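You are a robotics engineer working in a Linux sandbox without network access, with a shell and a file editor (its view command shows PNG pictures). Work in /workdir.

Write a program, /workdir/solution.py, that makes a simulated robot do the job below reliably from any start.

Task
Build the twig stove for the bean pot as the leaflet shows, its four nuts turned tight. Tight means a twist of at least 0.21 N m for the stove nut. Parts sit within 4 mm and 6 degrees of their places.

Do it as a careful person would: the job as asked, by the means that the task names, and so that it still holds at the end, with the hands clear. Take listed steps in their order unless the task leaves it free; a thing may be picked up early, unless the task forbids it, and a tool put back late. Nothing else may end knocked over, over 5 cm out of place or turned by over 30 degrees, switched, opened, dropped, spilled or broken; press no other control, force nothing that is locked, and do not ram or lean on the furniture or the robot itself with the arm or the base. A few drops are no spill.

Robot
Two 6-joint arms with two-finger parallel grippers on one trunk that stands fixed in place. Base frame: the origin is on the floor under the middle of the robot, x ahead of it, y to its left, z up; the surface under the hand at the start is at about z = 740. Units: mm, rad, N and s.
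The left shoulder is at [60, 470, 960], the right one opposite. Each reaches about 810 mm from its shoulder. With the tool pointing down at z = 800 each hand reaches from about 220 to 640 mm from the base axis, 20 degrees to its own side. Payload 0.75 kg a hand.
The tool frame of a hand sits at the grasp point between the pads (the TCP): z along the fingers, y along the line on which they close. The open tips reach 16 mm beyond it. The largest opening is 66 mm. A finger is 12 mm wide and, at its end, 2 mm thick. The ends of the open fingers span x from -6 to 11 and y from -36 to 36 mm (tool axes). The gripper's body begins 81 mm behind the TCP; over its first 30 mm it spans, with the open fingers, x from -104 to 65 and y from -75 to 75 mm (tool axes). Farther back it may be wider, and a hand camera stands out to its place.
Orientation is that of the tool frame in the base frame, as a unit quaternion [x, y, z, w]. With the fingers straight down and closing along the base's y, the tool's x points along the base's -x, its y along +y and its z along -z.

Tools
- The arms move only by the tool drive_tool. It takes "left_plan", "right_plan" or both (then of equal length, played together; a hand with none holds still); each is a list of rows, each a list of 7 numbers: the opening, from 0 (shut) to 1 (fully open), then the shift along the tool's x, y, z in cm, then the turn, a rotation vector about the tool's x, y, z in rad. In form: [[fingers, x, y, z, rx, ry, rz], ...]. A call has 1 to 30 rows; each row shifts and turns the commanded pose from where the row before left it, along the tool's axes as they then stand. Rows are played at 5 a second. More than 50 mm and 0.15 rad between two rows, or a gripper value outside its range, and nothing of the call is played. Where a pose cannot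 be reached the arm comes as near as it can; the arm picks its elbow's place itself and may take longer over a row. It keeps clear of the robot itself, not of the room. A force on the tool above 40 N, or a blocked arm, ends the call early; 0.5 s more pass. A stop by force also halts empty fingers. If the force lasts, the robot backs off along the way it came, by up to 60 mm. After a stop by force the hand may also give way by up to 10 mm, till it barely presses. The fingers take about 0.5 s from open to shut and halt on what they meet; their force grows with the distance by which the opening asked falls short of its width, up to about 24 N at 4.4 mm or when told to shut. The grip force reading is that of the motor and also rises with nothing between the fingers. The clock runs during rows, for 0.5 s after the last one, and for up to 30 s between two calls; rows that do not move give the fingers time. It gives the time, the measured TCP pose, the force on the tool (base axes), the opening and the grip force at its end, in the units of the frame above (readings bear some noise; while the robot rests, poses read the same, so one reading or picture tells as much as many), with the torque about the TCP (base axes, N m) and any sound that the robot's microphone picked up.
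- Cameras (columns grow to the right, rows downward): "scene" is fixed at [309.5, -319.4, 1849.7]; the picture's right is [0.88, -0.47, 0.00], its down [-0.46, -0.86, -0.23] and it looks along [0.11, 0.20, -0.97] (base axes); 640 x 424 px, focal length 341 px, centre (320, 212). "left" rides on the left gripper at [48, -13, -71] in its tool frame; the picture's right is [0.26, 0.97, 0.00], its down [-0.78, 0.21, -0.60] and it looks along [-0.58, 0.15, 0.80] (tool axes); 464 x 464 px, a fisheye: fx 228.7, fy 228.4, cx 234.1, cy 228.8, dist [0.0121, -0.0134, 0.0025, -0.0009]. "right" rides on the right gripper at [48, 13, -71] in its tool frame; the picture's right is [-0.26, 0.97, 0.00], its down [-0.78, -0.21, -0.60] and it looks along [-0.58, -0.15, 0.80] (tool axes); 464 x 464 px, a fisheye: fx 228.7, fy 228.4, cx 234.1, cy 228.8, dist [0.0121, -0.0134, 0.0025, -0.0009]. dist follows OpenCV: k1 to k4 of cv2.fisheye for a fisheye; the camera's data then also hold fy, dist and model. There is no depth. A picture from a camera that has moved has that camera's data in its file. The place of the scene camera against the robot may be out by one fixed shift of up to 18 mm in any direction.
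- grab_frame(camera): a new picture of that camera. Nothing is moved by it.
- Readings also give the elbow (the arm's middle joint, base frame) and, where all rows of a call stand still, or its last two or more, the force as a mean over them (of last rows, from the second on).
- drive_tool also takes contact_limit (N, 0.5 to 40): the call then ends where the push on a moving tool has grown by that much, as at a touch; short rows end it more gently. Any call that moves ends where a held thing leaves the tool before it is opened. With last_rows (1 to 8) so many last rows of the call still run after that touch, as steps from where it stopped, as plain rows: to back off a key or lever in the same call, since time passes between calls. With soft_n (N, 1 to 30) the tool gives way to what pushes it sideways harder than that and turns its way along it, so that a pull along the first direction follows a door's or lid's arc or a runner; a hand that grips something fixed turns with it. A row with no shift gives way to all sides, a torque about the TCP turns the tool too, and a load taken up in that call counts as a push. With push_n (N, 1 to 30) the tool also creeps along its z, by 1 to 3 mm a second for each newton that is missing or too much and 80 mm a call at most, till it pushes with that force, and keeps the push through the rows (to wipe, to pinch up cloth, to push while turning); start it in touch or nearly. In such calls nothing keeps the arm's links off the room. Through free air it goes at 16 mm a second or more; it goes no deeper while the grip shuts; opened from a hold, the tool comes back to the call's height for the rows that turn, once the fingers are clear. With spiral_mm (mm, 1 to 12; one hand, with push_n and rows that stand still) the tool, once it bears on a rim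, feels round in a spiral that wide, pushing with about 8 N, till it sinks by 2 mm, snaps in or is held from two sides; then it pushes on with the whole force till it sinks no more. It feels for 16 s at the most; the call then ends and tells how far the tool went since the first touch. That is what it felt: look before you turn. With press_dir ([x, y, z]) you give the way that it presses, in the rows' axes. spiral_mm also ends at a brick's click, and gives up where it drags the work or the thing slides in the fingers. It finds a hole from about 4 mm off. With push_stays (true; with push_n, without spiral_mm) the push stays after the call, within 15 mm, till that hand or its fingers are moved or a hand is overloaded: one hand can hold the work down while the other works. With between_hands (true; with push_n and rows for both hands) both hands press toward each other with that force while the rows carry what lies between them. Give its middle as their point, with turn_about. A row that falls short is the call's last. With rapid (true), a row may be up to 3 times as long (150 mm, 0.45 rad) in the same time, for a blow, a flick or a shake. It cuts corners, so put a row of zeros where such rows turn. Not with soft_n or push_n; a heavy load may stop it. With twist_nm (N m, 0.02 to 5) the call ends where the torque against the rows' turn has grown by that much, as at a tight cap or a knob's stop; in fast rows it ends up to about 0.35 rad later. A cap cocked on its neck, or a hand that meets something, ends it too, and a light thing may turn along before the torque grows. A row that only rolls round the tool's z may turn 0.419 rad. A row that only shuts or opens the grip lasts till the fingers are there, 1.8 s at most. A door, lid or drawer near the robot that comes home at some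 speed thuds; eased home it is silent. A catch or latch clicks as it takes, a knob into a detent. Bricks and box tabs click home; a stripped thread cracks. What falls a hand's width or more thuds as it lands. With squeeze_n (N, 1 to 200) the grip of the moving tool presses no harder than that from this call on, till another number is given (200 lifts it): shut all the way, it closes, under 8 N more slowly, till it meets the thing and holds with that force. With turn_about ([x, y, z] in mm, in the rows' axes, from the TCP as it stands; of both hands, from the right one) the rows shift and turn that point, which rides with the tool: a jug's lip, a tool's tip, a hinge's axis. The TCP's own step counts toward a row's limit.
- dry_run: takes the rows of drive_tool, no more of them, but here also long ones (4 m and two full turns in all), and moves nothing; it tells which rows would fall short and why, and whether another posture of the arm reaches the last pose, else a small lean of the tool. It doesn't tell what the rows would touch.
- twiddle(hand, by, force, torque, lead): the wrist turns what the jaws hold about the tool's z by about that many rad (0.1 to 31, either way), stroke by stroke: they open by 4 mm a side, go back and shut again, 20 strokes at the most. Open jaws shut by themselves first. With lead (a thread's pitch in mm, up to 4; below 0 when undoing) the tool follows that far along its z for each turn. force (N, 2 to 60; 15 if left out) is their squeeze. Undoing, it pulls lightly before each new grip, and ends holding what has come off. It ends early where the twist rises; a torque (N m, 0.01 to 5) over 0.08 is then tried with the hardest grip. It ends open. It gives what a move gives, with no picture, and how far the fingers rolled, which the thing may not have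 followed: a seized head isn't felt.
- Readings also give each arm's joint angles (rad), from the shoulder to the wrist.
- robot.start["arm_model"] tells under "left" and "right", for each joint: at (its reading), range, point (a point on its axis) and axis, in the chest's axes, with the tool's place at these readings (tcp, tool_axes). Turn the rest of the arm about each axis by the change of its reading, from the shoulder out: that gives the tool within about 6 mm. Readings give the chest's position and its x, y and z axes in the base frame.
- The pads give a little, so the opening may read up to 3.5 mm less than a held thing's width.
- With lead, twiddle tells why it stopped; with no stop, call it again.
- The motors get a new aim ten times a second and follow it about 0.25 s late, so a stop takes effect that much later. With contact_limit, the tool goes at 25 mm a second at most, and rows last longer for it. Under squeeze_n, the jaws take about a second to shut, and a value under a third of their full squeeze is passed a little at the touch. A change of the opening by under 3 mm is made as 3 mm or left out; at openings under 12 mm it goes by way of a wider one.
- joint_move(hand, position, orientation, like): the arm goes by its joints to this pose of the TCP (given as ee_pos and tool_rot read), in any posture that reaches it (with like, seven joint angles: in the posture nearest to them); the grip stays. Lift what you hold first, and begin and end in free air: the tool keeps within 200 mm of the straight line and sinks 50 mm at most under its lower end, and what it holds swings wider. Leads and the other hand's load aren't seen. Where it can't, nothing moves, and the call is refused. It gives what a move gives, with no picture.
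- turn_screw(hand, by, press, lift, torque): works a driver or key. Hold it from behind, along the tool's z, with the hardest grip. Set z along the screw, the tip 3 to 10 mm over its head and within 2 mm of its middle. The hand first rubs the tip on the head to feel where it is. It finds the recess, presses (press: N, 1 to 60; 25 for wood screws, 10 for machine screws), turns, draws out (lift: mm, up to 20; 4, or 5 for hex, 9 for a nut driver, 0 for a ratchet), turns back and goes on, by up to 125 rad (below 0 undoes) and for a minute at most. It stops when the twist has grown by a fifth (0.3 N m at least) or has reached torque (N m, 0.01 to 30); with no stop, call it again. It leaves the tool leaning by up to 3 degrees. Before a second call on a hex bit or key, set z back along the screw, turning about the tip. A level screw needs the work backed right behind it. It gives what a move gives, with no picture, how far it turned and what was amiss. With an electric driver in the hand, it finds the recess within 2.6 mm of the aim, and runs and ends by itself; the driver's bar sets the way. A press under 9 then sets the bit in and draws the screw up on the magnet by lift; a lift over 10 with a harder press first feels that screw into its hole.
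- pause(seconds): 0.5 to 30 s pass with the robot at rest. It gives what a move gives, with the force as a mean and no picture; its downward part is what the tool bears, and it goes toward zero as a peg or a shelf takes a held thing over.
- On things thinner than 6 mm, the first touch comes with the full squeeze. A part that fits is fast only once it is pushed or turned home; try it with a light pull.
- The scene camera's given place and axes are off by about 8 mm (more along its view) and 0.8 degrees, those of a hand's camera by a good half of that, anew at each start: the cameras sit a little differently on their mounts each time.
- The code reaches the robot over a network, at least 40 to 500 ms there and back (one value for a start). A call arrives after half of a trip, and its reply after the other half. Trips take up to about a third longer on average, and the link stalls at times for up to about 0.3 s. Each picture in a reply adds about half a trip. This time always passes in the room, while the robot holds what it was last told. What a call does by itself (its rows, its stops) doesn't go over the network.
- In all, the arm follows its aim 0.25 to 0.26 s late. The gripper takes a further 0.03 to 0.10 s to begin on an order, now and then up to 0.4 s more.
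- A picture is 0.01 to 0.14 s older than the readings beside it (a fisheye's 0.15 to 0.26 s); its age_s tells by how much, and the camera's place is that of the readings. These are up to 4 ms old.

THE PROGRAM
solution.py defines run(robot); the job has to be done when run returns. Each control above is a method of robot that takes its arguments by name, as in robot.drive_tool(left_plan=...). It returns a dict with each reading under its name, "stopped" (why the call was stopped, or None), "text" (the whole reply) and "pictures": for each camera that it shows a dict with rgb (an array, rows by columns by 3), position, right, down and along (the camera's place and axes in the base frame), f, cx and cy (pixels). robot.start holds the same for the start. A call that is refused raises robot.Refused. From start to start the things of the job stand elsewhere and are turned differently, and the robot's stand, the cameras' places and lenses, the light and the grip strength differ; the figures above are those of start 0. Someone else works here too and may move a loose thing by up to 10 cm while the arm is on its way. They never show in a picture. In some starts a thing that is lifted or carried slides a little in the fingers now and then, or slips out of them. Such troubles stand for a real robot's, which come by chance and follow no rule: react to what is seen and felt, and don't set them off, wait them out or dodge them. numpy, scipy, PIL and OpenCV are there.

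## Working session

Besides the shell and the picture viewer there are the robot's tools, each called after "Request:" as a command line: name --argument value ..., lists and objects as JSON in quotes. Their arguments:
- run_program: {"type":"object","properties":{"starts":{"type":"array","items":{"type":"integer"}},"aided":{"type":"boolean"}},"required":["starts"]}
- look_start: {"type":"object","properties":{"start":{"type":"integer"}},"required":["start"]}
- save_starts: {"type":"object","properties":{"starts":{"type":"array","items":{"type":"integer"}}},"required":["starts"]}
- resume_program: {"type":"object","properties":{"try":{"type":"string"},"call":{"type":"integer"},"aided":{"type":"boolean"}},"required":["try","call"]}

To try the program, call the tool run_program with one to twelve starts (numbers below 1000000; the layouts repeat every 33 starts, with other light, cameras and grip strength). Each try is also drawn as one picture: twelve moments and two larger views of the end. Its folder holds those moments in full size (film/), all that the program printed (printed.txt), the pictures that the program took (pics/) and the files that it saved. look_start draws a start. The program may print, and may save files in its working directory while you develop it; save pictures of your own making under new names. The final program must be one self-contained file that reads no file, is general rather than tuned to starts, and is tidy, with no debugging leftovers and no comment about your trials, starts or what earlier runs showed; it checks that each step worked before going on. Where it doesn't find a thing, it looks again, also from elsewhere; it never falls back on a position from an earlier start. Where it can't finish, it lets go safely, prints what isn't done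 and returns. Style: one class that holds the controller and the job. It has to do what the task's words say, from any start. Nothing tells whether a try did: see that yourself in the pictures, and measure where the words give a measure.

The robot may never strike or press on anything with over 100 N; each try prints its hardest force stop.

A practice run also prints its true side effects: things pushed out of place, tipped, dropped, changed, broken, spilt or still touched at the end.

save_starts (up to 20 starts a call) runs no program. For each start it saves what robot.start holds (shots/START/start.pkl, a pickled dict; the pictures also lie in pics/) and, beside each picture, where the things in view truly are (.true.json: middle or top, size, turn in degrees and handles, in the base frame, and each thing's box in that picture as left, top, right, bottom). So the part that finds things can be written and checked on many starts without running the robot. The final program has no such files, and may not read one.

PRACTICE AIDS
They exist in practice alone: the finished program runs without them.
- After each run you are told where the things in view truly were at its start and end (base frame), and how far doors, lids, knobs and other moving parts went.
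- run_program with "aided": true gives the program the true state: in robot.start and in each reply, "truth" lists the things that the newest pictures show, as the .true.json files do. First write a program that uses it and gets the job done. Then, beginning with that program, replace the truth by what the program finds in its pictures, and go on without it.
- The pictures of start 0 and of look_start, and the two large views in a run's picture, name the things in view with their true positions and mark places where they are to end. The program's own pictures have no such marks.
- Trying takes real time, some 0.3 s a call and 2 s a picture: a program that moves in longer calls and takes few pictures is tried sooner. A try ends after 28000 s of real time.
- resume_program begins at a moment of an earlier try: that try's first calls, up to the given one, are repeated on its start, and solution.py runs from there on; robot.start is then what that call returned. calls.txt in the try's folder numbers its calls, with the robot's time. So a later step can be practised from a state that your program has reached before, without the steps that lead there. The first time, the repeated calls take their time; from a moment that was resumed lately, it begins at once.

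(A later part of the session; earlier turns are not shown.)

View /workdir/view/a.png

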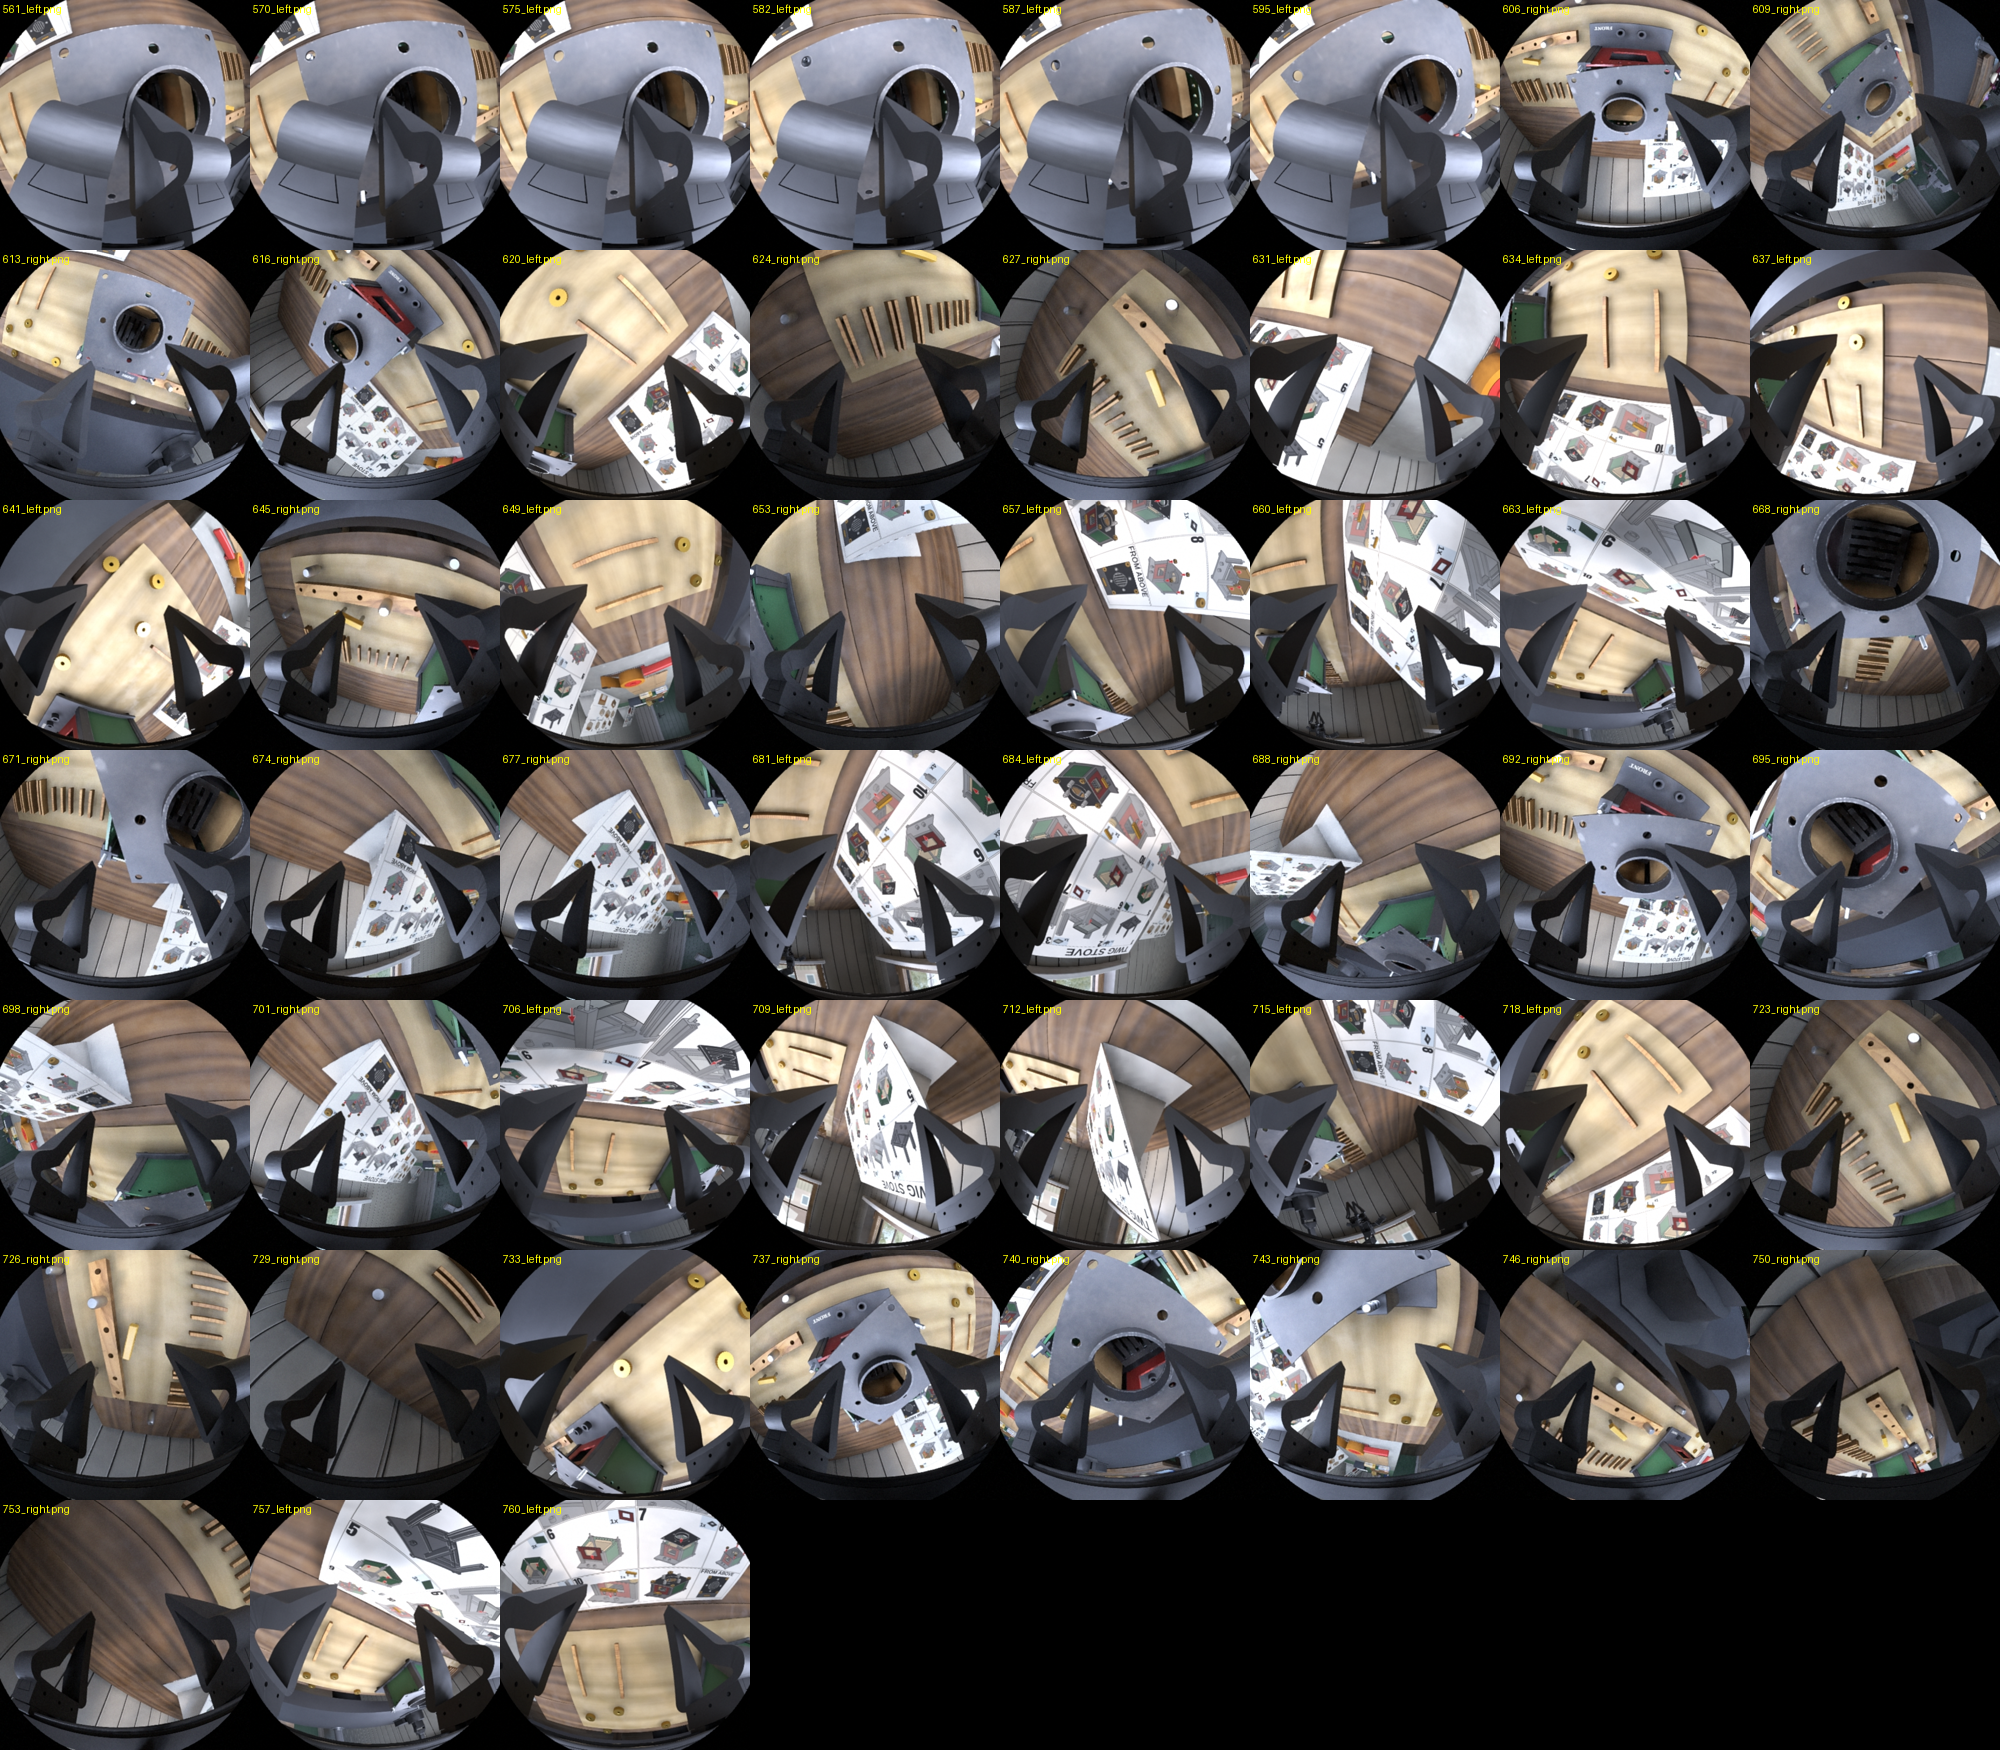

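```bash
cd /workdir/dev; ls src; cat src/h_find.py
```

```text
a_head.py
b_shape.py
c_parts.py
d_vision.py
d_wsearch.py
e_arm.py
f_calib.py
g_robot.py
h_find.py
h_plan.py
i_handle.py
j_job.py

    def screens(self, picture, thing):
        """What may hide the thing in a hand camera's picture."""
        things = [*self.things(), *self.other(picture.arm).bulk(), picture.arm.load]
        return [other for other in things if other not in (thing, None) and other.shape is not TABLE_TOP]

    def locate(self, picture, thing, guess, spread, *others):
        """Matches a thing near a guess of its pose; or more widely around other guesses, if it fits clearly better."""
        screens = self.screens(picture, thing)
        match = Fit([picture], thing.shape, guess, spread, screens).best()
        score = match.share - match.demerit
        if score < 0.6 + 0.2 * self.setbacks and match.length and others:
            wide = [Fit([picture], thing.shape, each, 8 * spread, screens).best(6) for each in others]
            self.note('    wide', match.share, max(wide, key=merit).share, show(inverse(guess) @ max(wide, key=merit).pose)) #DEV
            better = [each for each in wide if each.share - each.demerit > score + 0.1]
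            match = max((each for each in better if each.length > 0.6 * match.length), key=merit, default=match)
        self.mark(picture, thing.shape, match) #DEV
        return match if thing.fitted else right_way_round([picture], thing.kind, match, screens)

    def drift(self, picture, mark):
        """The match of a large thing, which shows how far the camera is from where the arm has it."""
        eye = pose(carry(inverse(mark.pose), picture.eye))
        spread = doubt((2.3, 2.3, 0.2), (0.3, 0.3, 0.45), eye) if mark is self.board else doubt(2.3, 0.45, eye)
        match = self.locate(picture, mark, mark.pose, spread, mark.pose) #DEV
        self.note('drift', match.share, match.length, match.surprise, show(inverse(mark.pose) @ match.pose)) #DEV
        return match #DEV
        return self.locate(picture, mark, mark.pose, spread, mark.pose)

    def steady(self, picture, mark):
        """The picture, with its camera's pose corrected by a large thing, if enough of that shows."""
        match = self.drift(picture, mark)
        if match.length > 500 and match.share > 0.43:
            picture.frame = mark.pose @ inverse(match.pose) @ picture.frame
        return picture

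    def view(self, target, distance, shunned=(), slant=20):
        """A list with one picture of the target, by the free hand that sees it best; empty if neither does."""
        views = [(*self.viewpoint(arm, target, distance, slant * DEG, self.things(), self.things(), shunned, 830), arm)
                 for arm in self.arms if not arm.load]
        _, tool, arm = min(views, key=lambda each: each[0])
        if tool is None:
            return []
        self.travel(arm, tool, 66)
        return [self.steady(self.look(arm), self.board)]

    def two_views(self, target, distance):
        pictures = self.view(target, distance)
        return pictures + self.view(target, distance, [picture.eye for picture in pictures], 35)

    def search(self, kinds, pictures, rounds):
        """Finds such parts in the pictures, and goes on looking where they may be till none is lacking."""
        for count in range(rounds + 1):
            search = Search(pictures, self.board, self.things())
            self.parts += search.find(kinds, max(0.54 - 0.03 * count, 0.45))
            kinds = search.wanted
            self.say('search', count, [kind.name for kind in kinds], np.round(search.leads[:2]).tolist()) #DEV
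            if not kinds or count == rounds:
                break
            for target in search.leads[:2] + search.blind_spots(50 + 25 * count, 2 + count):
                near = [picture.eye for picture in pictures if norm(picture.eye - target) < 280]
                pictures = pictures + self.view(target, 200, near)

    def stove(self):
        return [part for part in self.parts if part.fitted] + [self.base]

    def shift_stove(self, change):
        for thing in self.stove():
            thing.pose = change @ thing.pose

    def off_stove(self, thing):
        return gap_at(thing.middle, [Thing(STOVE, self.base.pose)])

    def find_stove(self):
        """Measures the pose of the base and what is fitted to it anew; by the top, once that hides the base."""
        mark = next(thing for thing in self.stove() if thing.shape in (TOP, BASE))
        pictures, before = self.two_views(mark.middle, 260), mark.pose

        def fit(guess):
            screens = [Thing(thing.shape, guess @ inverse(before) @ thing.pose) if thing.fitted else thing
                       for thing in self.things(mark) if thing.kind]
            return Fit(pictures, mark.shape, guess, doubt((4, 4, 1.5), (0.6, 0.6, 2.5)), screens).best()

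        stances = [turned(Z * angle * DEG) @ pose(turn=before[:3, :3]) for angle in range(-40, 41, 2)]
        places = before[:3, 3] + grid(-112, 112, -112, 112, 4)
        guesses = scan(pictures, mark.shape, stances, places, most=150)[:3] if pictures else []
        match = max(map(fit, [before] + [guess for _, guess in guesses]), key=merit)
        self.say('base', match.share, match.length, show(inverse(before) @ match.pose)) #DEV
        if match.share < 0.35:
            raise Setback("the stove was not found again")
        self.shift_stove(match.pose @ inverse(before))

    def find_part(self, part):
        """Finds a part that may have slipped or been moved: in a seat, where it was, below there, else anywhere."""
        kind, others = part.kind, self.things(part)
        spot = np.r_[part.middle[:2], Search([], self.board, others).ground(part.middle[None]) + part.shape.middle[2]]
        pictures = self.two_views(spot, 130 + 1.5 * part.shape.radius)

        def fit(guess, shift, turn):
            return Fit(pictures, part.shape, guess, doubt(shift, turn, pose(part.shape.middle)), others).best(8)

        search = Search(pictures, self.board, others)
        unmoved = resting(pictures, kind, fit(part.pose, 5, 10 if kind.small else 4), others)
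        matches = [right_way_round(pictures, kind, unmoved, others), search.identify(kind, spot)]
        match = max((each for each in matches if search.plausible(kind, each)), key=support, default=Match(part.pose))
        self.say('found', kind.name, match.share, match.length, show(inverse(part.pose) @ match.pose)) #DEV
        seat = min(self.vacant(kind), key=lambda place: norm((place.pose - part.pose)[:2, 3]))
        seated = fit(seat.pose, 1, 0.5) if norm((seat.pose - part.pose)[:2, 3]) < 20 else Match(seat.pose)
        self.note('    in seat', seated.share, seated.length, seated.surprise) #DEV
        if seat.bears_out(seated) and support(seated) > 0.6 * support(match):
            part.pose = right_way_up(pictures, kind, seat.pose, others) if kind is NUTS else seat.pose
        elif match.share > 0.5:
            part.pose = right_way_up(pictures, kind, match.pose, others)
        else:
            self.parts.remove(part)
            self.search([kind], pictures, 5)
```

```bash
cd /workdir/dev; cat src/d_wsearch.py; cat rq.py; cat rq3.py
```

```text
def nearest_views(pictures, point, things, count=4):
    showing = [picture for picture in pictures if picture.shows(point[None], things)[0]]
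    return sorted(showing, key=lambda picture: norm(picture.eye - point))[:count]


def resting(pictures, kind, match, others):
    """The match of a part; or that of the part set flat, if that is about as good."""
    guess = kind.flat(match.pose)
    spread = doubt(2, (1, 1, 4), inverse(guess) @ pose(carry(guess, kind.shape.middle)))
    flat = Fit(pictures, kind.shape, guess, spread, others).best(2)
    return Match(flat.pose, max(flat.share, match.share), flat.length) if flat.share > match.share - 0.04 else match


def right_way_up(pictures, kind, frame, others):
    """Of a part's poses with much the same outline as this one, the likeliest.

    A nut is told by its hub. A slab is taken to be as upright as may be, unless its vents tell otherwise.
    """
    if kind is NUTS:
        same, flipped = (Fit(pictures, NUT, each, doubt(2, 4, pose(NUT.middle)), others).best()
                         for each in (frame, frame @ pose(18.8 * Z, DOWN)))
        return flipped.pose if support(flipped) > 1.15 * support(same) + 10 else frame

    def score(each):
        seen = [value for picture in pictures if kind in SHEETS for value in picture.vents(each, others)]
        return max(seen, default=0.1) + 0.1 * each[2, 2] + 0.03 * (each is frame)

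    turns = quarters(kind.shape)[2:3] if kind in SHEETS else quarters(kind.shape)[1:] if kind is BRICKS else []
    return max([frame] + [frame @ turn for turn in turns], key=score)


def right_way_round(pictures, kind, match, others):
    """The match of a part. The top's collar fits at any turn, so its match yields to a clearly better, turned one."""
    if kind is not TOPS or not match.length:
        return match
    stances = [match.pose @ turned(Z * angle * DEG) for angle in range(-45, 45, 3)]
    _, guess = scan(pictures, TOP, stances, grid(-1, 1, -1, 1, 1), others, 300)[0]
    rival = Fit(pictures, TOP, guess, doubt(1.5, (1, 1, 2)), others).best(2)
    return rival if rival.share > match.share + 0.15 and rival.length > 0.6 * match.length else match


class Search:
    """Looks for loose parts on and around the board, in pictures from several sides."""

    AREA, STEP = (-260, 260, -540, 540), 4
    DECKS = {BOARD: 0, BASE: 20, TOP: 3}

    def __init__(self, pictures, board, known):
        self.pictures, self.board, self.known = pictures, board, list(known)
        self.spots = carry(board.pose, grid(*self.AREA, self.STEP))
        self.layout = (self.AREA[1] - self.AREA[0]) // self.STEP + 1, -1
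        self.views = np.zeros(len(self.spots))
        self.wanted, self.leads = [], []

    def ground(self, points):
        """The height of what a thing would lie on at each of these points."""
        heights = np.full(len(points), TABLE)
        for thing in self.known:
            if thing.shape in self.DECKS:
                local, (low, high) = carry(inverse(thing.pose), points)[:, :2], thing.shape.bounds[:, :2]
                over = ((local > low) & (local < high)).all(1)
                heights = np.maximum(heights, over * (thing.pose[2, 3] + self.DECKS[thing.shape]))
        return heights

    def peaks(self, values, places, size, count, least):
        values = cv2.GaussianBlur(values.reshape(self.layout), (0, 0), size / self.STEP).ravel()
        found = []
        while len(found) < count and values.max() > least:
            found.append(places[values.argmax()])
            values[norm(places - found[-1]) < 18 + 2 * size] = 0
        return found

    def hints(self, size, count):
        """The likeliest places of unknown things of this size."""
        self.spots[:, 2] = self.ground(self.spots)
        points = np.vstack([self.spots + height * Z for height in (10, 20, 30)])
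        votes, views = np.zeros(len(points)), np.zeros(len(points))
        for picture in self.pictures:
            weights = np.clip((450 - norm(points - picture.eye)) / 130, 0, 1)
            shown = (weights > 0) & (points[:, 0] > 185)
            shown[shown] = picture.shows(points[shown], self.known)
            cells = picture.cells(picture.pixels(carry(inverse(picture.frame), points[shown])))
            votes[shown] += weights[shown] * picture.enclosure(self.outlined(self.known))[cells]
            views[shown] += weights[shown]
        self.views = views.reshape(3, -1).mean(0)
        votes = (votes / (views + 0.4)).reshape(3, -1) ** 2
        return self.peaks(votes.max(0), self.spots + np.outer(10 + 10 * votes.argmax(0), Z), size, count, 0.02)

    def blind_spots(self, margin, count):
        """The places that the pictures show least, of those within the margin around the board."""
        around = BOARD.distance(carry(inverse(self.board.pose), self.spots)) < margin
        unseen = np.clip(2 - self.views, 0, 2) ** 2 * around * (self.spots[:, 0] > 195)
        return self.peaks(unseen, self.spots + 15 * Z, 35, count, 0.1)

    def identify(self, kind, place):
        """The best match of such a part about this place, in any of its stances."""
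        pictures = nearest_views(self.pictures, place, self.known)
        if not pictures:
            return Match(pose(place))
        reach = 0.55 * kind.shape.radius
        offsets = grid(-reach, reach, -reach, reach, 3 if kind.small else 4)
        ground = self.ground(place + 1.5 * offsets)
        heights = np.unique(np.linspace(ground.min(), ground.max() + 12 * (kind is BRICKS), 3))
        places = np.vstack([offsets + (*place[:2], height) for height in heights])
        guesses = scan(pictures[:3], kind.shape, kind.stances, places, self.near(place), 50 if kind.small else 150)
        spread = doubt(2, 7, pose(kind.shape.middle))
        match = max((Fit(pictures, kind.shape, guess, spread, self.near(place)).best(2)
                     for score, guess in guesses[:3] if score >= 0.85 * guesses[0][0]), key=merit)
        return resting(pictures, kind, match, self.near(place)) if match.share > 0.4 else match

    def by_paint(self, kind):
        """The best match of a sheet, begun from the poses that cover most of the paint that is unaccounted for."""
        maps = {picture: picture.painted(kind, self.known) for picture in self.pictures}

        def paint(picture, points):
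            return maps[picture][picture.cells(picture.pixels(carry(inverse(picture.frame), points)))]

        points = np.array([self.spots * [1, 1, 0] + (BOARD_TOP + height) * Z for height in (0, 20, 40, 60)])
        votes = sum(paint(picture, points) * (norm(points - picture.eye) < 450) for picture in self.pictures)
        face, matches = grid(-62, 62, 4, 95, 13) @ np.array([X, Z, Y]), [Match(pose())]
        for place in self.peaks(np.maximum(votes, 0).max(0), points[1], 22, 2, 0.1):
            pictures = sorted(self.pictures, key=lambda picture: norm(picture.eye - place))[:4]
            places = np.vstack([grid(-60, 60, -60, 60, 10) + (*place[:2], self.ground(place[None])[0] + height)
                                for height in (0, 15)])
            guesses = []
            for stance in kind.stances:
                scores = sum(paint(picture, places[:, None] + carry(stance, face)).sum(1)
                             * np.abs(unit(places + 30 * Z - picture.eye) @ stance[:3, 1]) for picture in pictures)
                guesses.append((scores.max(), pose(places[scores.argmax()]) @ stance))
            matches += [Fit(pictures, kind.shape, guess, doubt(5, 5, pose(kind.shape.middle)), self.known).best()
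                        for _, guess in sorted(guesses, key=lambda pair: -pair[0])[:12]]
            self.dbg = maps, matches, place #DEV
        return max(matches, key=support)

    def near(self, place):
        return [thing for thing in self.known if gap_at(place, [thing]) < 90]

    def outlined(self, things):
        return [thing for thing in things if thing.kind or thing.shape in self.DECKS]

    def borrowed(self, kind, match):
        """How much of the matched outline runs along edges of known things."""
        middle = carry(match.pose, kind.shape.middle)
        near = self.outlined(self.near(middle))
        along = [picture.explained(near, 5)[Trace(picture, kind.shape, match.pose, near, 200).cells]
                 for picture in nearest_views(self.pictures, middle, near)]
        return np.concatenate([[0], *along]).mean()

    def plausible(self, kind, match):
        """Whether enough of the matched part shows in two close pictures, and it lies where nothing else does."""
        middle, rim = carry(match.pose, kind.shape.middle), carry(match.pose, kind.shape.balls[:, :3])
        views = [picture for picture in self.pictures
                 if norm(picture.eye - middle) < 400 and picture.shows(rim, self.near(middle)).mean() > 0.2]
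        solids = [thing for thing in self.known if thing.shape is not STAND]
        return (match.length > 100 and len(views) > 1 and middle[2] > self.ground(middle[None])[0]
                and not any(other.kind and norm(other.middle - middle) < 20 for other in self.known)
                and gap_at(middle, self.known) > 2 and clearance(match.pose[None], kind.shape.balls, solids)[0] > -6
                and not (kind.small and match.share - 0.4 * self.borrowed(kind, match) < 0.39))

    def accept(self, kind, match, least):
        """Takes a plausible match for a wanted part if its share is good enough."""
        fits = kind in self.wanted and match.share > least and self.plausible(kind, match)
        self.log.append((kind.name, match.share, match.length, carry(match.pose, kind.shape.middle), fits)) #DEV
        if fits:
            sunk = TABLE - carry(match.pose, kind.shape.balls[:, :3])[:, 2].min()
            pictures = nearest_views(self.pictures, match.pose[:3, 3], self.known) if kind.small else self.pictures
            frame = right_way_up(pictures, kind, match.pose, self.known)
            self.known.append(Thing(kind.shape, raised(frame, max(0, sunk)), kind))
            self.wanted.remove(kind)
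        return fits

    def find(self, kinds, least):
        """As many parts of this list of kinds as the pictures show; `least` is the share that will do at a pinch."""
        self.wanted, before = list(kinds), len(self.known)
        self.log = [] #DEV
        large = [kind for kind in STEPS[::-1] if kind in kinds and not kind.small]
        racked, weak = [Thing(kind.shape, self.board.pose @ rack, kind) for kind in large for rack in kind.racks], []
        if kinds in ([WALLS], [FRONTS]) and self.pictures:
            weak.append((kinds[0], self.by_paint(kinds[0])))
            self.accept(*weak[-1], 0.48)
        for guess in racked:
            others = [thing for thing in self.known[:before] + racked if norm(thing.middle - guess.middle) > 15]
            pictures = nearest_views(self.pictures, carry(guess.pose, (guess.shape.bounds[1] + 2) * Z), others)
            weak.append((guess.kind, Fit(pictures, guess.shape, guess.pose, doubt((3, 3, 1), 2), others).best()))
            self.accept(*weak[-1], 0.55 if guess.kind in (PANS, GRATES) else 0.42)
        for group in [[kind] for kind in large] + [[kind for kind in STEPS if kind.small]]:
            if set(group) & set(self.wanted):
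                for place in self.hints(*((4, 10 + len(self.wanted)) if group[0].small else (22, 7))):
                    matches = [(kind, self.identify(kind, place)) for kind in group if kind in self.wanted]
                    if matches:
                        weak.append(max(matches, key=lambda pair: pair[1].merit))
                        self.accept(*weak[-1], 0.66)
                for kind, match in sorted(weak, key=lambda pair: -pair[1].merit):
                    needed = least if kind.small else min(least, 0.48)
                    if kind in group and not self.accept(kind, match, needed) and kind in self.wanted:
                        self.leads.append(carry(match.pose, kind.shape.middle))
        self.leads = [lead for lead in self.leads if gap_at(lead, self.known) > 3]
        return self.known[before:]


from an import *
def mount(run,side):
    p=filepic(f'{run}/pics/000_{side}.png');a=Arm(side);nominal=None
    fr=p.frame.copy();p.frame=pose()
    m=Fit([p],Hand(66.),inverse(a.mount),doubt(4.5,.3,a.mount)).best(8)
    return inverse(m.pose)
def pic(run,n,width,mounts):
    f=glob.glob(f'{run}/pics/{n}_*.png')[0];side=f.split('_')[-1][:-4];p=filepic(f);p.side=side
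    for piece in Hand(width).pieces(): p.clear&=~p.patch(carry(inverse(mounts[side]),piece))
    p.tool=p.frame@inverse(mounts[side]);return p
def findtop(p,guess=None):
    c=carry(p.tool,PINCH)
    if guess is None:
        g=scan([p],TOP,[turned(Z*a*DEG) for a in range(-44,45,4)],np.r_[c[:2],872]+grid(-80,80,-80,80,4),most=150)[:4]
        gs=[x for _,x in g]
    else: gs=[guess]
    ms=[]
    for x in gs:
        eye=pose(carry(inverse(x),p.eye))
        m=Fit([p],TOP,x,doubt(6,2.5,eye),[]).best(6)
        m=Fit([p],TOP,m.pose,doubt(3,1,eye),[]).best(3);ms.append(m)
    return max(ms,key=lambda m:m.share)
def inhand(p,top=None):
    out=[]
    for tilt in range(-50,51,10):
        g=p.tool@inverse(at(0,0,33)@leaning(tilt))
        m=Fit([p],REST,g,doubt((2.5,.4,2.5),(.7,5,.7),at(0,0,33)),[]).best()
        out.append(m)
    out.sort(key=lambda m:-m.share)
    return out
def tilt(p,m):
    h=inverse(p.tool)@m.pose
    return np.arctan2(h[0,2],-h[2,2])/DEG
if __name__=='__main__':
  for run,seqs in (('/workdir/runs/073_start215',[(1005,1008,1011,1018,1021),(1030,1033,1036,1043,1046)]),('/workdir/runs/073_start216',[(797,802,805,812,816,819),(828,831,833,840,843),(853,856,859,866,869)])):
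    mounts={s:mount(run,s) for s in ('left','right')}
    for seq in seqs:
        g=None
        for n in seq[::-1]:
            p=pic(run,n,29 if n==seq[-1] else 18,mounts)
            top=findtop(p,g) if n!=seq[0] else None
            if top: g=top.pose
            if n==seq[-1]:
                for s in RESTS.seats:
                    if norm(carry(top.pose@s,33*Z)-carry(p.tool,PINCH))<60:
                        seat=s
                        m=Fit([p],REST,top.pose@s,doubt((4,4,.5),.5),[]).best(6)
                        print(n,'top',round(top.share,2),'seat',s[:2,3],'off',(inverse(top.pose@s)@m.pose)[:3,3].round(1),round(m.share,2),int(m.length))
            else:
                ms=inhand(p)
                print('  ',n,top and round(top.share,2),[(round(m.share,2),round(tilt(p,m)),top and (inverse(top.pose@seat)@m.pose)[:3,3].round(1).tolist()) for m in ms[:3]])
from rq import *
def findbase(p):
    g=scan([p],BASE,[pose(turn=rotation(Z*a*DEG)) for a in range(-30,31,3)],grid(380,520,-100,100,5)+Z*752,most=200)[:5]
    return max((Fit([p],BASE,Fit([p],BASE,x,doubt(6,2.5,pose(carry(inverse(x),p.eye))),[]).best(6).pose,doubt(2,1),[]).best(3) for _,x in g),key=lambda m:m.share)
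def findtop2(p):
    g=scan([p],TOP,[turned(Z*a*DEG) for a in range(-44,45,4)],grid(360,520,-130,100,4)+872*Z,most=150)[:5]
    return max((findtop(p,x) for _,x in g),key=lambda m:m.share)
for r,ns in ((215,(1121,1126)),(216,(1025,1030,1052,1056,1083,1119,1122))):
    run=f'/workdir/runs/073_start{r}';mounts={s:mount(run,s) for s in ('left','right')}
    for n in ns:
        p=pic(run,n,66,mounts);t=findtop2(p);o=[]
        for s in RESTS.seats:
            m=Fit([p],REST,t.pose@s,ON_PLATE,[Thing(TOP,t.pose)]).best();o.append(f"{m.share:.2f}/{int(m.length)}/{norm((m.pose-t.pose@s)[:3,3]):.1f}")
        print(r,n,f'top {t.share:.2f} d={norm(p.eye-t.pose[:3,3]):.0f}',o)
run='/workdir/runs/073_start218';mounts={s:mount(run,s) for s in ('left','right')}
for n in (371,374,593,597,726,730):
    p=pic(run,n,66,mounts);b=findbase(p);o=[]
    for s in BRICKS.seats:
        f=b.pose@s;out=unit((f-b.pose)[:3,3]*[1,1,0]);axis=np.cross(Z,out)@f[:3,:3]
        ms=[Fit([p],BRICK,f@turned(a*DEG*axis),doubt(1.5,(2,.5,.5)),[Thing(BASE,b.pose)]).best() for a in (0,-18,17,25)]
        k=max(ms[1:],key=support)
        o.append(f"{ms[0].share:.2f}/{int(ms[0].length)} vs {k.share:.2f}@{np.arcsin(k.pose[:3,2]@out)/DEG:.0f}")
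    print(n,f'base {b.share:.2f}',o)
```

```bash
cd /workdir/dev; cat src/j_job.py; tail -60 ../runs/074_start222/printed.txt
```

```text
    # ---- getting the base within reach

    def dragged(self, pinch, step, count):
        """The base's poses while this point of it is dragged by so many steps; it swerves like a trailer."""
        frames = [self.base.pose]
        for _ in range(count):
            point, centre = carry(frames[-1], [pinch, -18 * X]) * [1, 1, 0]
            swerve = np.cross(point - centre, step) / (98 ** 2 + norm(point - centre) ** 2)
            frames.append(pose(point + step) @ turned(swerve) @ pose(-point) @ frames[-1])
        return np.array(frames[1:])

    def remoteness(self, frame):
        """By how much a base at this pose is too far ahead, and too far for the left arm to carry the top there."""
        return np.maximum([max(frame[0, 3] - 445, (frame @ BARS.seats[0])[0, 3] - 430),
                           norm((frame[:3, 3] - self.left.shoulder)[:2]) - 648], 0)

    def haul(self):
        """The best way to drag the base within reach: its poses on the way, the arm, the tool's pose, its shift,
        and the grip's width. None if there is little to gain."""
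        things = self.things(*self.stove(), *self.loose(NUTS, RESTS, BARS))
        options = []
        for (holds, width), angle in itertools.product(BASE_GRIPS, range(80, 181, 10)):
            step = 10 * rotation(Z * angle * DEG)[:, 0]
            frames = self.dragged(carry(holds[0], PINCH), step, 18)
            borne = carry_all(inverse(self.board.pose) @ frames, FEET)[..., 0].min(1) > BOARD.bounds[0, 0] + 5
            able = np.cumprod(borne & (clearance(frames, BASE.balls, things) > 6))
            for count in np.flatnonzero(able) + 1:
                gain = (self.remoteness(self.base.pose) - self.remoteness(frames[count - 1])) @ (1, 3)
                swerve = norm(rotation_vector(frames[count - 1] @ inverse(self.base.pose)))
                if gain > 25:
                    options.append((count + 20 * swerve - gain, frames[:count], holds, count * step, width))
        for _, frames, holds, way, width in sorted(options, key=lambda option: option[0])[:150]:
            tools = np.array([self.base.pose @ holds] * 2)
            efforts = np.array([self.effort(arm, pose(way) @ some, width + 18, 28, things)
                                + self.effort(arm, some, width + 18, 28, things + self.stove())
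                                + 25 * (1 - np.abs(some[:, :3, 1] @ unit(way)))
                                + np.abs(np.cross(some[:, :3, 3] - arm.shoulder, unit(way))[:, 2]) / 100
                                for arm, some in zip(self.arms, tools)])
            side, grip = np.unravel_index(efforts.argmin(), efforts.shape)
            if efforts.min() < 14:
                self.say('haul', way.round(), efforts.min(), side, carry(holds[0], PINCH).round(), show(frames[-1])[[0, 1, 5]]) #DEV
                return frames, self.arms[side], tools[side, grip], way, width
        return None

    def set_aside(self, part, *shunned):
        """Puts the part clear of the shunned things; best upright, and off the middle, where parts change hands."""
        places = self.parkings(part, *shunned)
        for place in places:
            place.onward = (self.putting(part, place, *shunned).min() + 3 * (1 - place.pose[2, 2])
                            + 3 * (abs(place.pose[1, 3]) < 165))
        self.move(part, places)

    def make_room(self, frames):
        """Sets aside the small parts that the base would run into on its way, or that the stove would hem in."""
        sweep = [Thing(STOVE, frame) for frame in frames[::-3]]
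        for part in self.loose(NUTS, RESTS, BARS):
            gap = clearance(part.pose[None], part.shape.balls, sweep, 100.0)[0]
            if (self.holder(part) or gap < 14 * (len(frames) > 1)
                    or gap < 100 and self.taking(part, sweep[0])[0].min() > self.taking(part)[0].min() + 3):
                self.set_aside(part, *sweep)

    def drag(self, arm, tool, way, width):
        """Takes the base at this pose of the tool, and shifts the tool by this way."""
        self.in_work, grip = self.base, inverse(self.base.pose) @ tool
        self.travel(arm, raised(tool, 28), width + 18)
        self.grasp(arm, self.sight(self.look(arm), Place(self.base, grip)), width, "base")
        start, gone = arm.tool, np.zeros(3)
        strain = 0.09 * np.sign(arm.solve(pose(way) @ start) - arm.joints) * np.eye(6)[0]
        self.play(arm, self.pace(arm, [arm.target, arm.target + strain], 12))
        for share in np.minimum(np.arange(13, norm(way) + 50, 13) / norm(way), 1):
            goal = arm.solve(pose(share * way) @ start) + arm.target - arm.joints
            self.play(arm, self.pace(arm, [arm.target, np.clip(goal, arm.joints - 0.16, arm.joints + 0.16)], 8))
            step = (arm.tool - start)[:3, 3] * [1, 1, 0] - gone
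            self.shift_stove(self.dragged(carry(grip, PINCH), step, 1)[0] @ inverse(self.base.pose))
            gone += step
            self.note('drawn', (arm.tool - start)[:3, 3], arm.width, (arm.target - arm.joints)[:3]) #DEV
            if (way - gone) @ unit(way) < 4:
                break
        self.play(arm, self.pace(arm, [arm.target, arm.joints], 12))
        self.let_go(arm)
        self.find_stove()
        self.in_work = None

    def arrange(self):
        """Gets the base within reach, and clears the room around it.

        Where the ash pan or the grate would bar its way, the base stays until they are in it.
        """
        for _ in range(3):
            frames, *pull = self.haul() or [[self.base.pose]]
            if self.step is PANS and self.remoteness(frames[-1])[1] > 15:
                return
            self.make_room(frames)
            if not pull:
                return
            self.drag(*pull)

    # ---- the job

    def fit_next(self):
        """Fits one more part of the present step. The twig bar is seen from two sides, as one view may deceive."""
        kind = self.step
        if not self.loose(kind):
            self.search([kind] * len(self.vacant(kind)), [], 4)
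        if not self.loose(kind):
            raise Setback(f"no {kind.name} was found")
        if not (self.in_work in self.loose(kind) and self.holder(self.in_work)):
            self.in_work, self.seat = self.next_pair(self.loose(kind), self.vacant(kind))
        part, seat = self.in_work, self.seat
        for _ in range(4):
            if not seat.has(part):
                direct = not self.holder(part) and self.first_move(part, [seat])[0] < 1.5 * RELAY_EFFORT
                self.move(part, [seat] if direct else self.relays(part, seat))
        if not seat.has(part):
            raise Setback(f"the {kind.name} gets no nearer to its place")
        if kind is NUTS:
            self.checkpoint('nut on') #DEV
            self.tighten(part, seat)
        if kind is BARS:
            eyes = [carry(arm.tool, arm.mount[:3, 3]) for arm in self.arms]
            for picture in self.view(carry(seat.pose, 40 * Z), 150, eyes, 35):
                self.inspect(picture.arm, part, seat)
        part.pose, part.fitted, self.in_work = seat.pose, True, None
        self.checkpoint('fitted ' + kind.name) #DEV

    def recheck(self, part):
        """Looks at a fitted part from two sides; it counts as loose again unless it is in its seat."""
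        part.fitted = False
        self.find_part(part)
        part.fitted = any(seat.has(part) for seat in self.seats(part.kind))

    def check_bricks(self):
        """Looks into the stove. A brick that leans inward is pushed back; one that leans outward counts as loose."""
        pictures = [self.steady(picture, self.base) for picture in self.view(carry(self.base.pose, 90 * Z), 190, (), 8)]
        for brick in self.fitted(BRICKS):
            outward = unit((brick.pose - self.base.pose)[:3, 3] * [1, 1, 0])
            axis, spread = np.cross(Z, outward) @ brick.pose[:3, :3], doubt(1.5, (2, 0.5, 0.5))
            plumb, *tipped = (Fit(pictures, BRICK, brick.pose @ turned(angle * DEG * axis), spread,
                                  self.things(brick)).best() for angle in (0, -18, 17, 25))
            askew = max(tipped, key=support)
            lean = (askew.pose[:3, 2] @ outward) * (askew.share > max(plumb.share + 0.08, 0.6))
            self.say('brick', plumb.share, plumb.length, askew.share, askew.length, np.arcsin(askew.pose[:3, 2] @ outward) / DEG) #DEV
            if lean < -0.15:
                self.nudge(brick, carry(self.base.pose, 102 * Z), 35 * outward)
                raise Setback("a fire brick leaned inward")
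            if lean > 0.15 and self.step is not FRONTS:
                brick.pose, brick.fitted = askew.pose, False
            elif plumb.share < 0.4:
                self.recheck(brick)

    def check_rests(self):
        """Looks down on the top; a pot rest that has left its hole counts as loose."""
        top, = self.fitted(TOPS)
        pictures = [self.steady(picture, top) for picture in self.view(top.middle, 200, (), 8)]
        for rest in self.fitted(RESTS):
            match = Fit(pictures, REST, rest.pose, ON_PLATE, self.things(rest)).best()
            self.say('rest', match.share, match.length, show(inverse(rest.pose) @ match.pose)) #DEV
            if match.share < 0.45:
                self.recheck(rest)
            elif norm((match.pose - rest.pose)[:3, 3]) > 3.8:
                rest.pose, rest.fitted = match.pose, False

    def review(self):
        """Checks the parts that the present step may have pushed out of place."""
        if self.step in SLABS:
            self.check_bricks()
        if self.step in (RESTS, BARS) and RESTS not in self.lacking():
            self.check_rests()

    def recover(self):
        """Gets the hands free after a setback, and looks where the work is now."""
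        for arm in self.arms:
            if not arm.parked:
                self.play(arm, self.pace(arm, [arm.target, arm.joints], 12), rest=2)
                seats = self.seats(self.step) if arm.load and arm.load.kind is self.step else []
                if arm.load and arm.width > 0.6 and not any(seat.guides(arm.load) for seat in seats):
                    self.withdraw(arm)
                else:
                    self.let_go(arm)
                self.swing(arm, arm.target)
        work = self.in_work
        if work and self.off_stove(work) < 60:
            self.find_stove()
        if work in self.parts and not self.holder(work):
            self.find_part(work)

    def persist(self, action, tries):
        """Does a piece of the job, afresh after each setback; tells whether it came off."""
        for self.setbacks in range(tries):
            try:
                if self.setbacks:
                    self.recover()
                action()
                return True
            except (Setback, self.robot.Refused, ValueError, LookupError) as setback:
                self.note('SETBACK', setback, '' if isinstance(setback, Setback) else __import__('traceback').format_exc()) #DEV
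                print(f"Setback: {setback}")
        return False

    def finish(self):
        """Puts down what a hand may still hold, and takes both hands clear."""
        self.in_work = None
        for arm in self.arms:
            if arm.load and not self.setbacks:
                self.put(arm, [Place(place.host, place.frame, place.entry, place.fall, 0.0)
                               for place in self.parkings(arm.load)])
            elif arm.load:
                tools = np.array([raised(arm.tool, -drop) for drop in range(0, 400, 2)])
                self.slide(arm, tools[np.argmax(clearance(tools, arm.balls(), self.things()) < 2)], 6)
                self.let_go(arm)
            self.park(arm)

    def assemble(self):
        """Fits the parts in turn, till one fails. A few that come out of place meanwhile are fitted anew."""
        reviewed = len(self.lacking()) + 5
        for count in itertools.count():
            if not self.lacking():
                return
            self.step = self.lacking()[0]
            if self.step in (PANS, BRICKS) and not self.fitted(BRICKS) and count < 3:
                if not self.persist(self.arrange, 8):
                    self.persist(self.recover, 2)
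                    self.persist(self.finish, 3)
                self.checkpoint('drawn') #DEV
            if not self.persist(self.fit_next, 14):
                return
            if count >= reviewed or not self.persist(self.review, 5):
                print(f"Not checked a second time: the {self.step.name}.")

    def build(self):
        """Does the whole job, and prints how it ended."""
        if self.persist(self.get_bearings, 3):
            self.checkpoint('searched') #DEV
            self.assemble()
        self.persist(self.finish, 4)
        undone = ", ".join(kind.name for kind in self.lacking())
        print(f"Not fitted: {undone}." if undone else "The stove is built.")


def run(robot):
    StoveBuilder(robot).build()
Setback: stopped in row 4 (right hand): the arm was blocked; the commanded pose is now the measured one
Setback: stopped in row 5 (right hand): the arm was blocked; the commanded pose is now the measured one
Setback: the ash pan can't be put down as it is held
Setback: the stove top has slid in the fingers
Setback: stopped in row 7 (left hand): the held thing left the tool; the commanded pose is now the measured one
Setback: no stove top was found
Setback: no stove top was found
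Setback: the stove top is not where it was
Setback: stopped in row 7 (right hand): the arm was blocked (hand on something outside); the commanded pose is now the measured one
Setback: no stove top was found
Setback: stopped in row 10 (right hand): the force on the tool passed its limit at 44 N (the readings are from after the stop); the commanded pose is now the measured one
Setback: the stove was not found again
Setback: the stove was not found again
Setback: the stove was not found again
Setback: the stove was not found again
Setback: stopped in row 8 (right hand): the arm was blocked (hand on something outside); the commanded pose is now the measured one
Setback: no stove top was found
Not fitted: stove top, stove nut, stove nut, stove nut, stove nut, pot rest, pot rest, pot rest, pot rest, twig bar.
```

```bash
cd /workdir/dev; ls ../runs/074_start222/pics | grep png | sort -n | awk -F_ '$1>=540 && $1<=700' | tr '\n' ' '; echo; awk '$1+0>=555 && $1+0<=620' ../runs/074_start222/calls.txt | cut -c1-200 | head -80; grep -n "TOPS\b" src/*.py | cut -c1-220
```

```text
541_right.png 545_left.png 551_left.png 556_left.png 561_left.png 570_left.png 575_left.png 582_left.png 587_left.png 595_left.png 606_right.png 609_right.png 613_right.png 616_right.png 620_left.png 624_right.png 627_right.png 631_left.png 634_left.png 637_left.png 641_left.png 645_right.png 649_left.png 653_right.png 657_left.png 660_left.png 663_left.png 668_right.png 671_right.png 674_right.png 677_right.png 681_left.png 684_left.png 688_right.png 692_right.png 695_right.png 698_right.png 
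555 894.9 s drive_tool
556 895.8 s joint_move
557 899.5 s drive_tool
558 899.6 s grab_frame
559 900.7 s joint_move
560 904.6 s drive_tool
561 904.8 s grab_frame
562 907.0 s joint_move
563 913.3 s drive_tool
564 913.5 s grab_frame
565 914.5 s joint_move
566 920.8 s drive_tool
567 921.0 s grab_frame
568 926.2 s drive_tool
569 927.0 s joint_move
570 930.4 s drive_tool
571 930.5 s grab_frame
572 933.8 s drive_tool
573 934.6 s joint_move
574 936.9 s drive_tool
575 937.0 s grab_frame
576 938.1 s joint_move
577 941.8 s drive_tool
578 942.0 s grab_frame
579 947.4 s drive_tool
580 948.4 s joint_move
581 950.9 s drive_tool
582 951.0 s grab_frame
583 952.1 s joint_move
584 954.6 s drive_tool
585 954.7 s grab_frame
586 955.8 s joint_move
587 958.4 s drive_tool
588 958.6 s grab_frame
589 959.6 s joint_move
590 963.1 s drive_tool
591 963.3 s grab_frame
592 967.0 s drive_tool
593 967.9 s joint_move
594 970.6 s drive_tool
595 970.7 s grab_frame
596 975.5 s drive_tool
597 976.4 s joint_move
598 979.9 s drive_tool
599 980.0 s grab_frame
600 983.7 s drive_tool
601 984.5 s joint_move
602 988.6 s drive_tool
603 988.8 s grab_frame
604 993.1 s drive_tool
605 993.9 s joint_move
606 999.0 s drive_tool
607 999.1 s grab_frame
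608 1000.2 s joint_move
609 1002.9 s drive_tool
610 1003.0 s grab_frame
611 1004.1 s joint_move
612 1007.6 s drive_tool
613 1007.7 s grab_frame
614 1016.7 s drive_tool
615 1017.5 s joint_move
616 1021.0 s drive_tool
617 1021.2 s grab_frame
618 1022.2 s joint_move
619 1026.7 s drive_tool
620 1026.9 s grab_frame
src/c_parts.py:184:TOPS = Kind("stove top", TOP, 4, [at(0, 0, 120)], [at(60, 328, 10)], [], [0],
src/c_parts.py:204:STEPS = [PANS, GRATES, BRICKS, WALLS, FRONTS, TOPS, NUTS, RESTS, BARS]
src/d_wsearch.py:34:    if kind is not TOPS or not match.length:
src/h_plan.py:70:        host = next(part for part in self.parts if part.kind is TOPS) if kind in (NUTS, RESTS) else self.base
src/h_plan.py:111:        places = ([Place(self.board, rack, 0 if kind in (PANS, GRATES, TOPS) else 18) for rack in racks]
src/i_handle.py:29:        loose, edge_on = part.kind is TOPS, part.kind in SHEETS and picture.arm is arm
src/j_job.py:154:        top, = self.fitted(TOPS)
```

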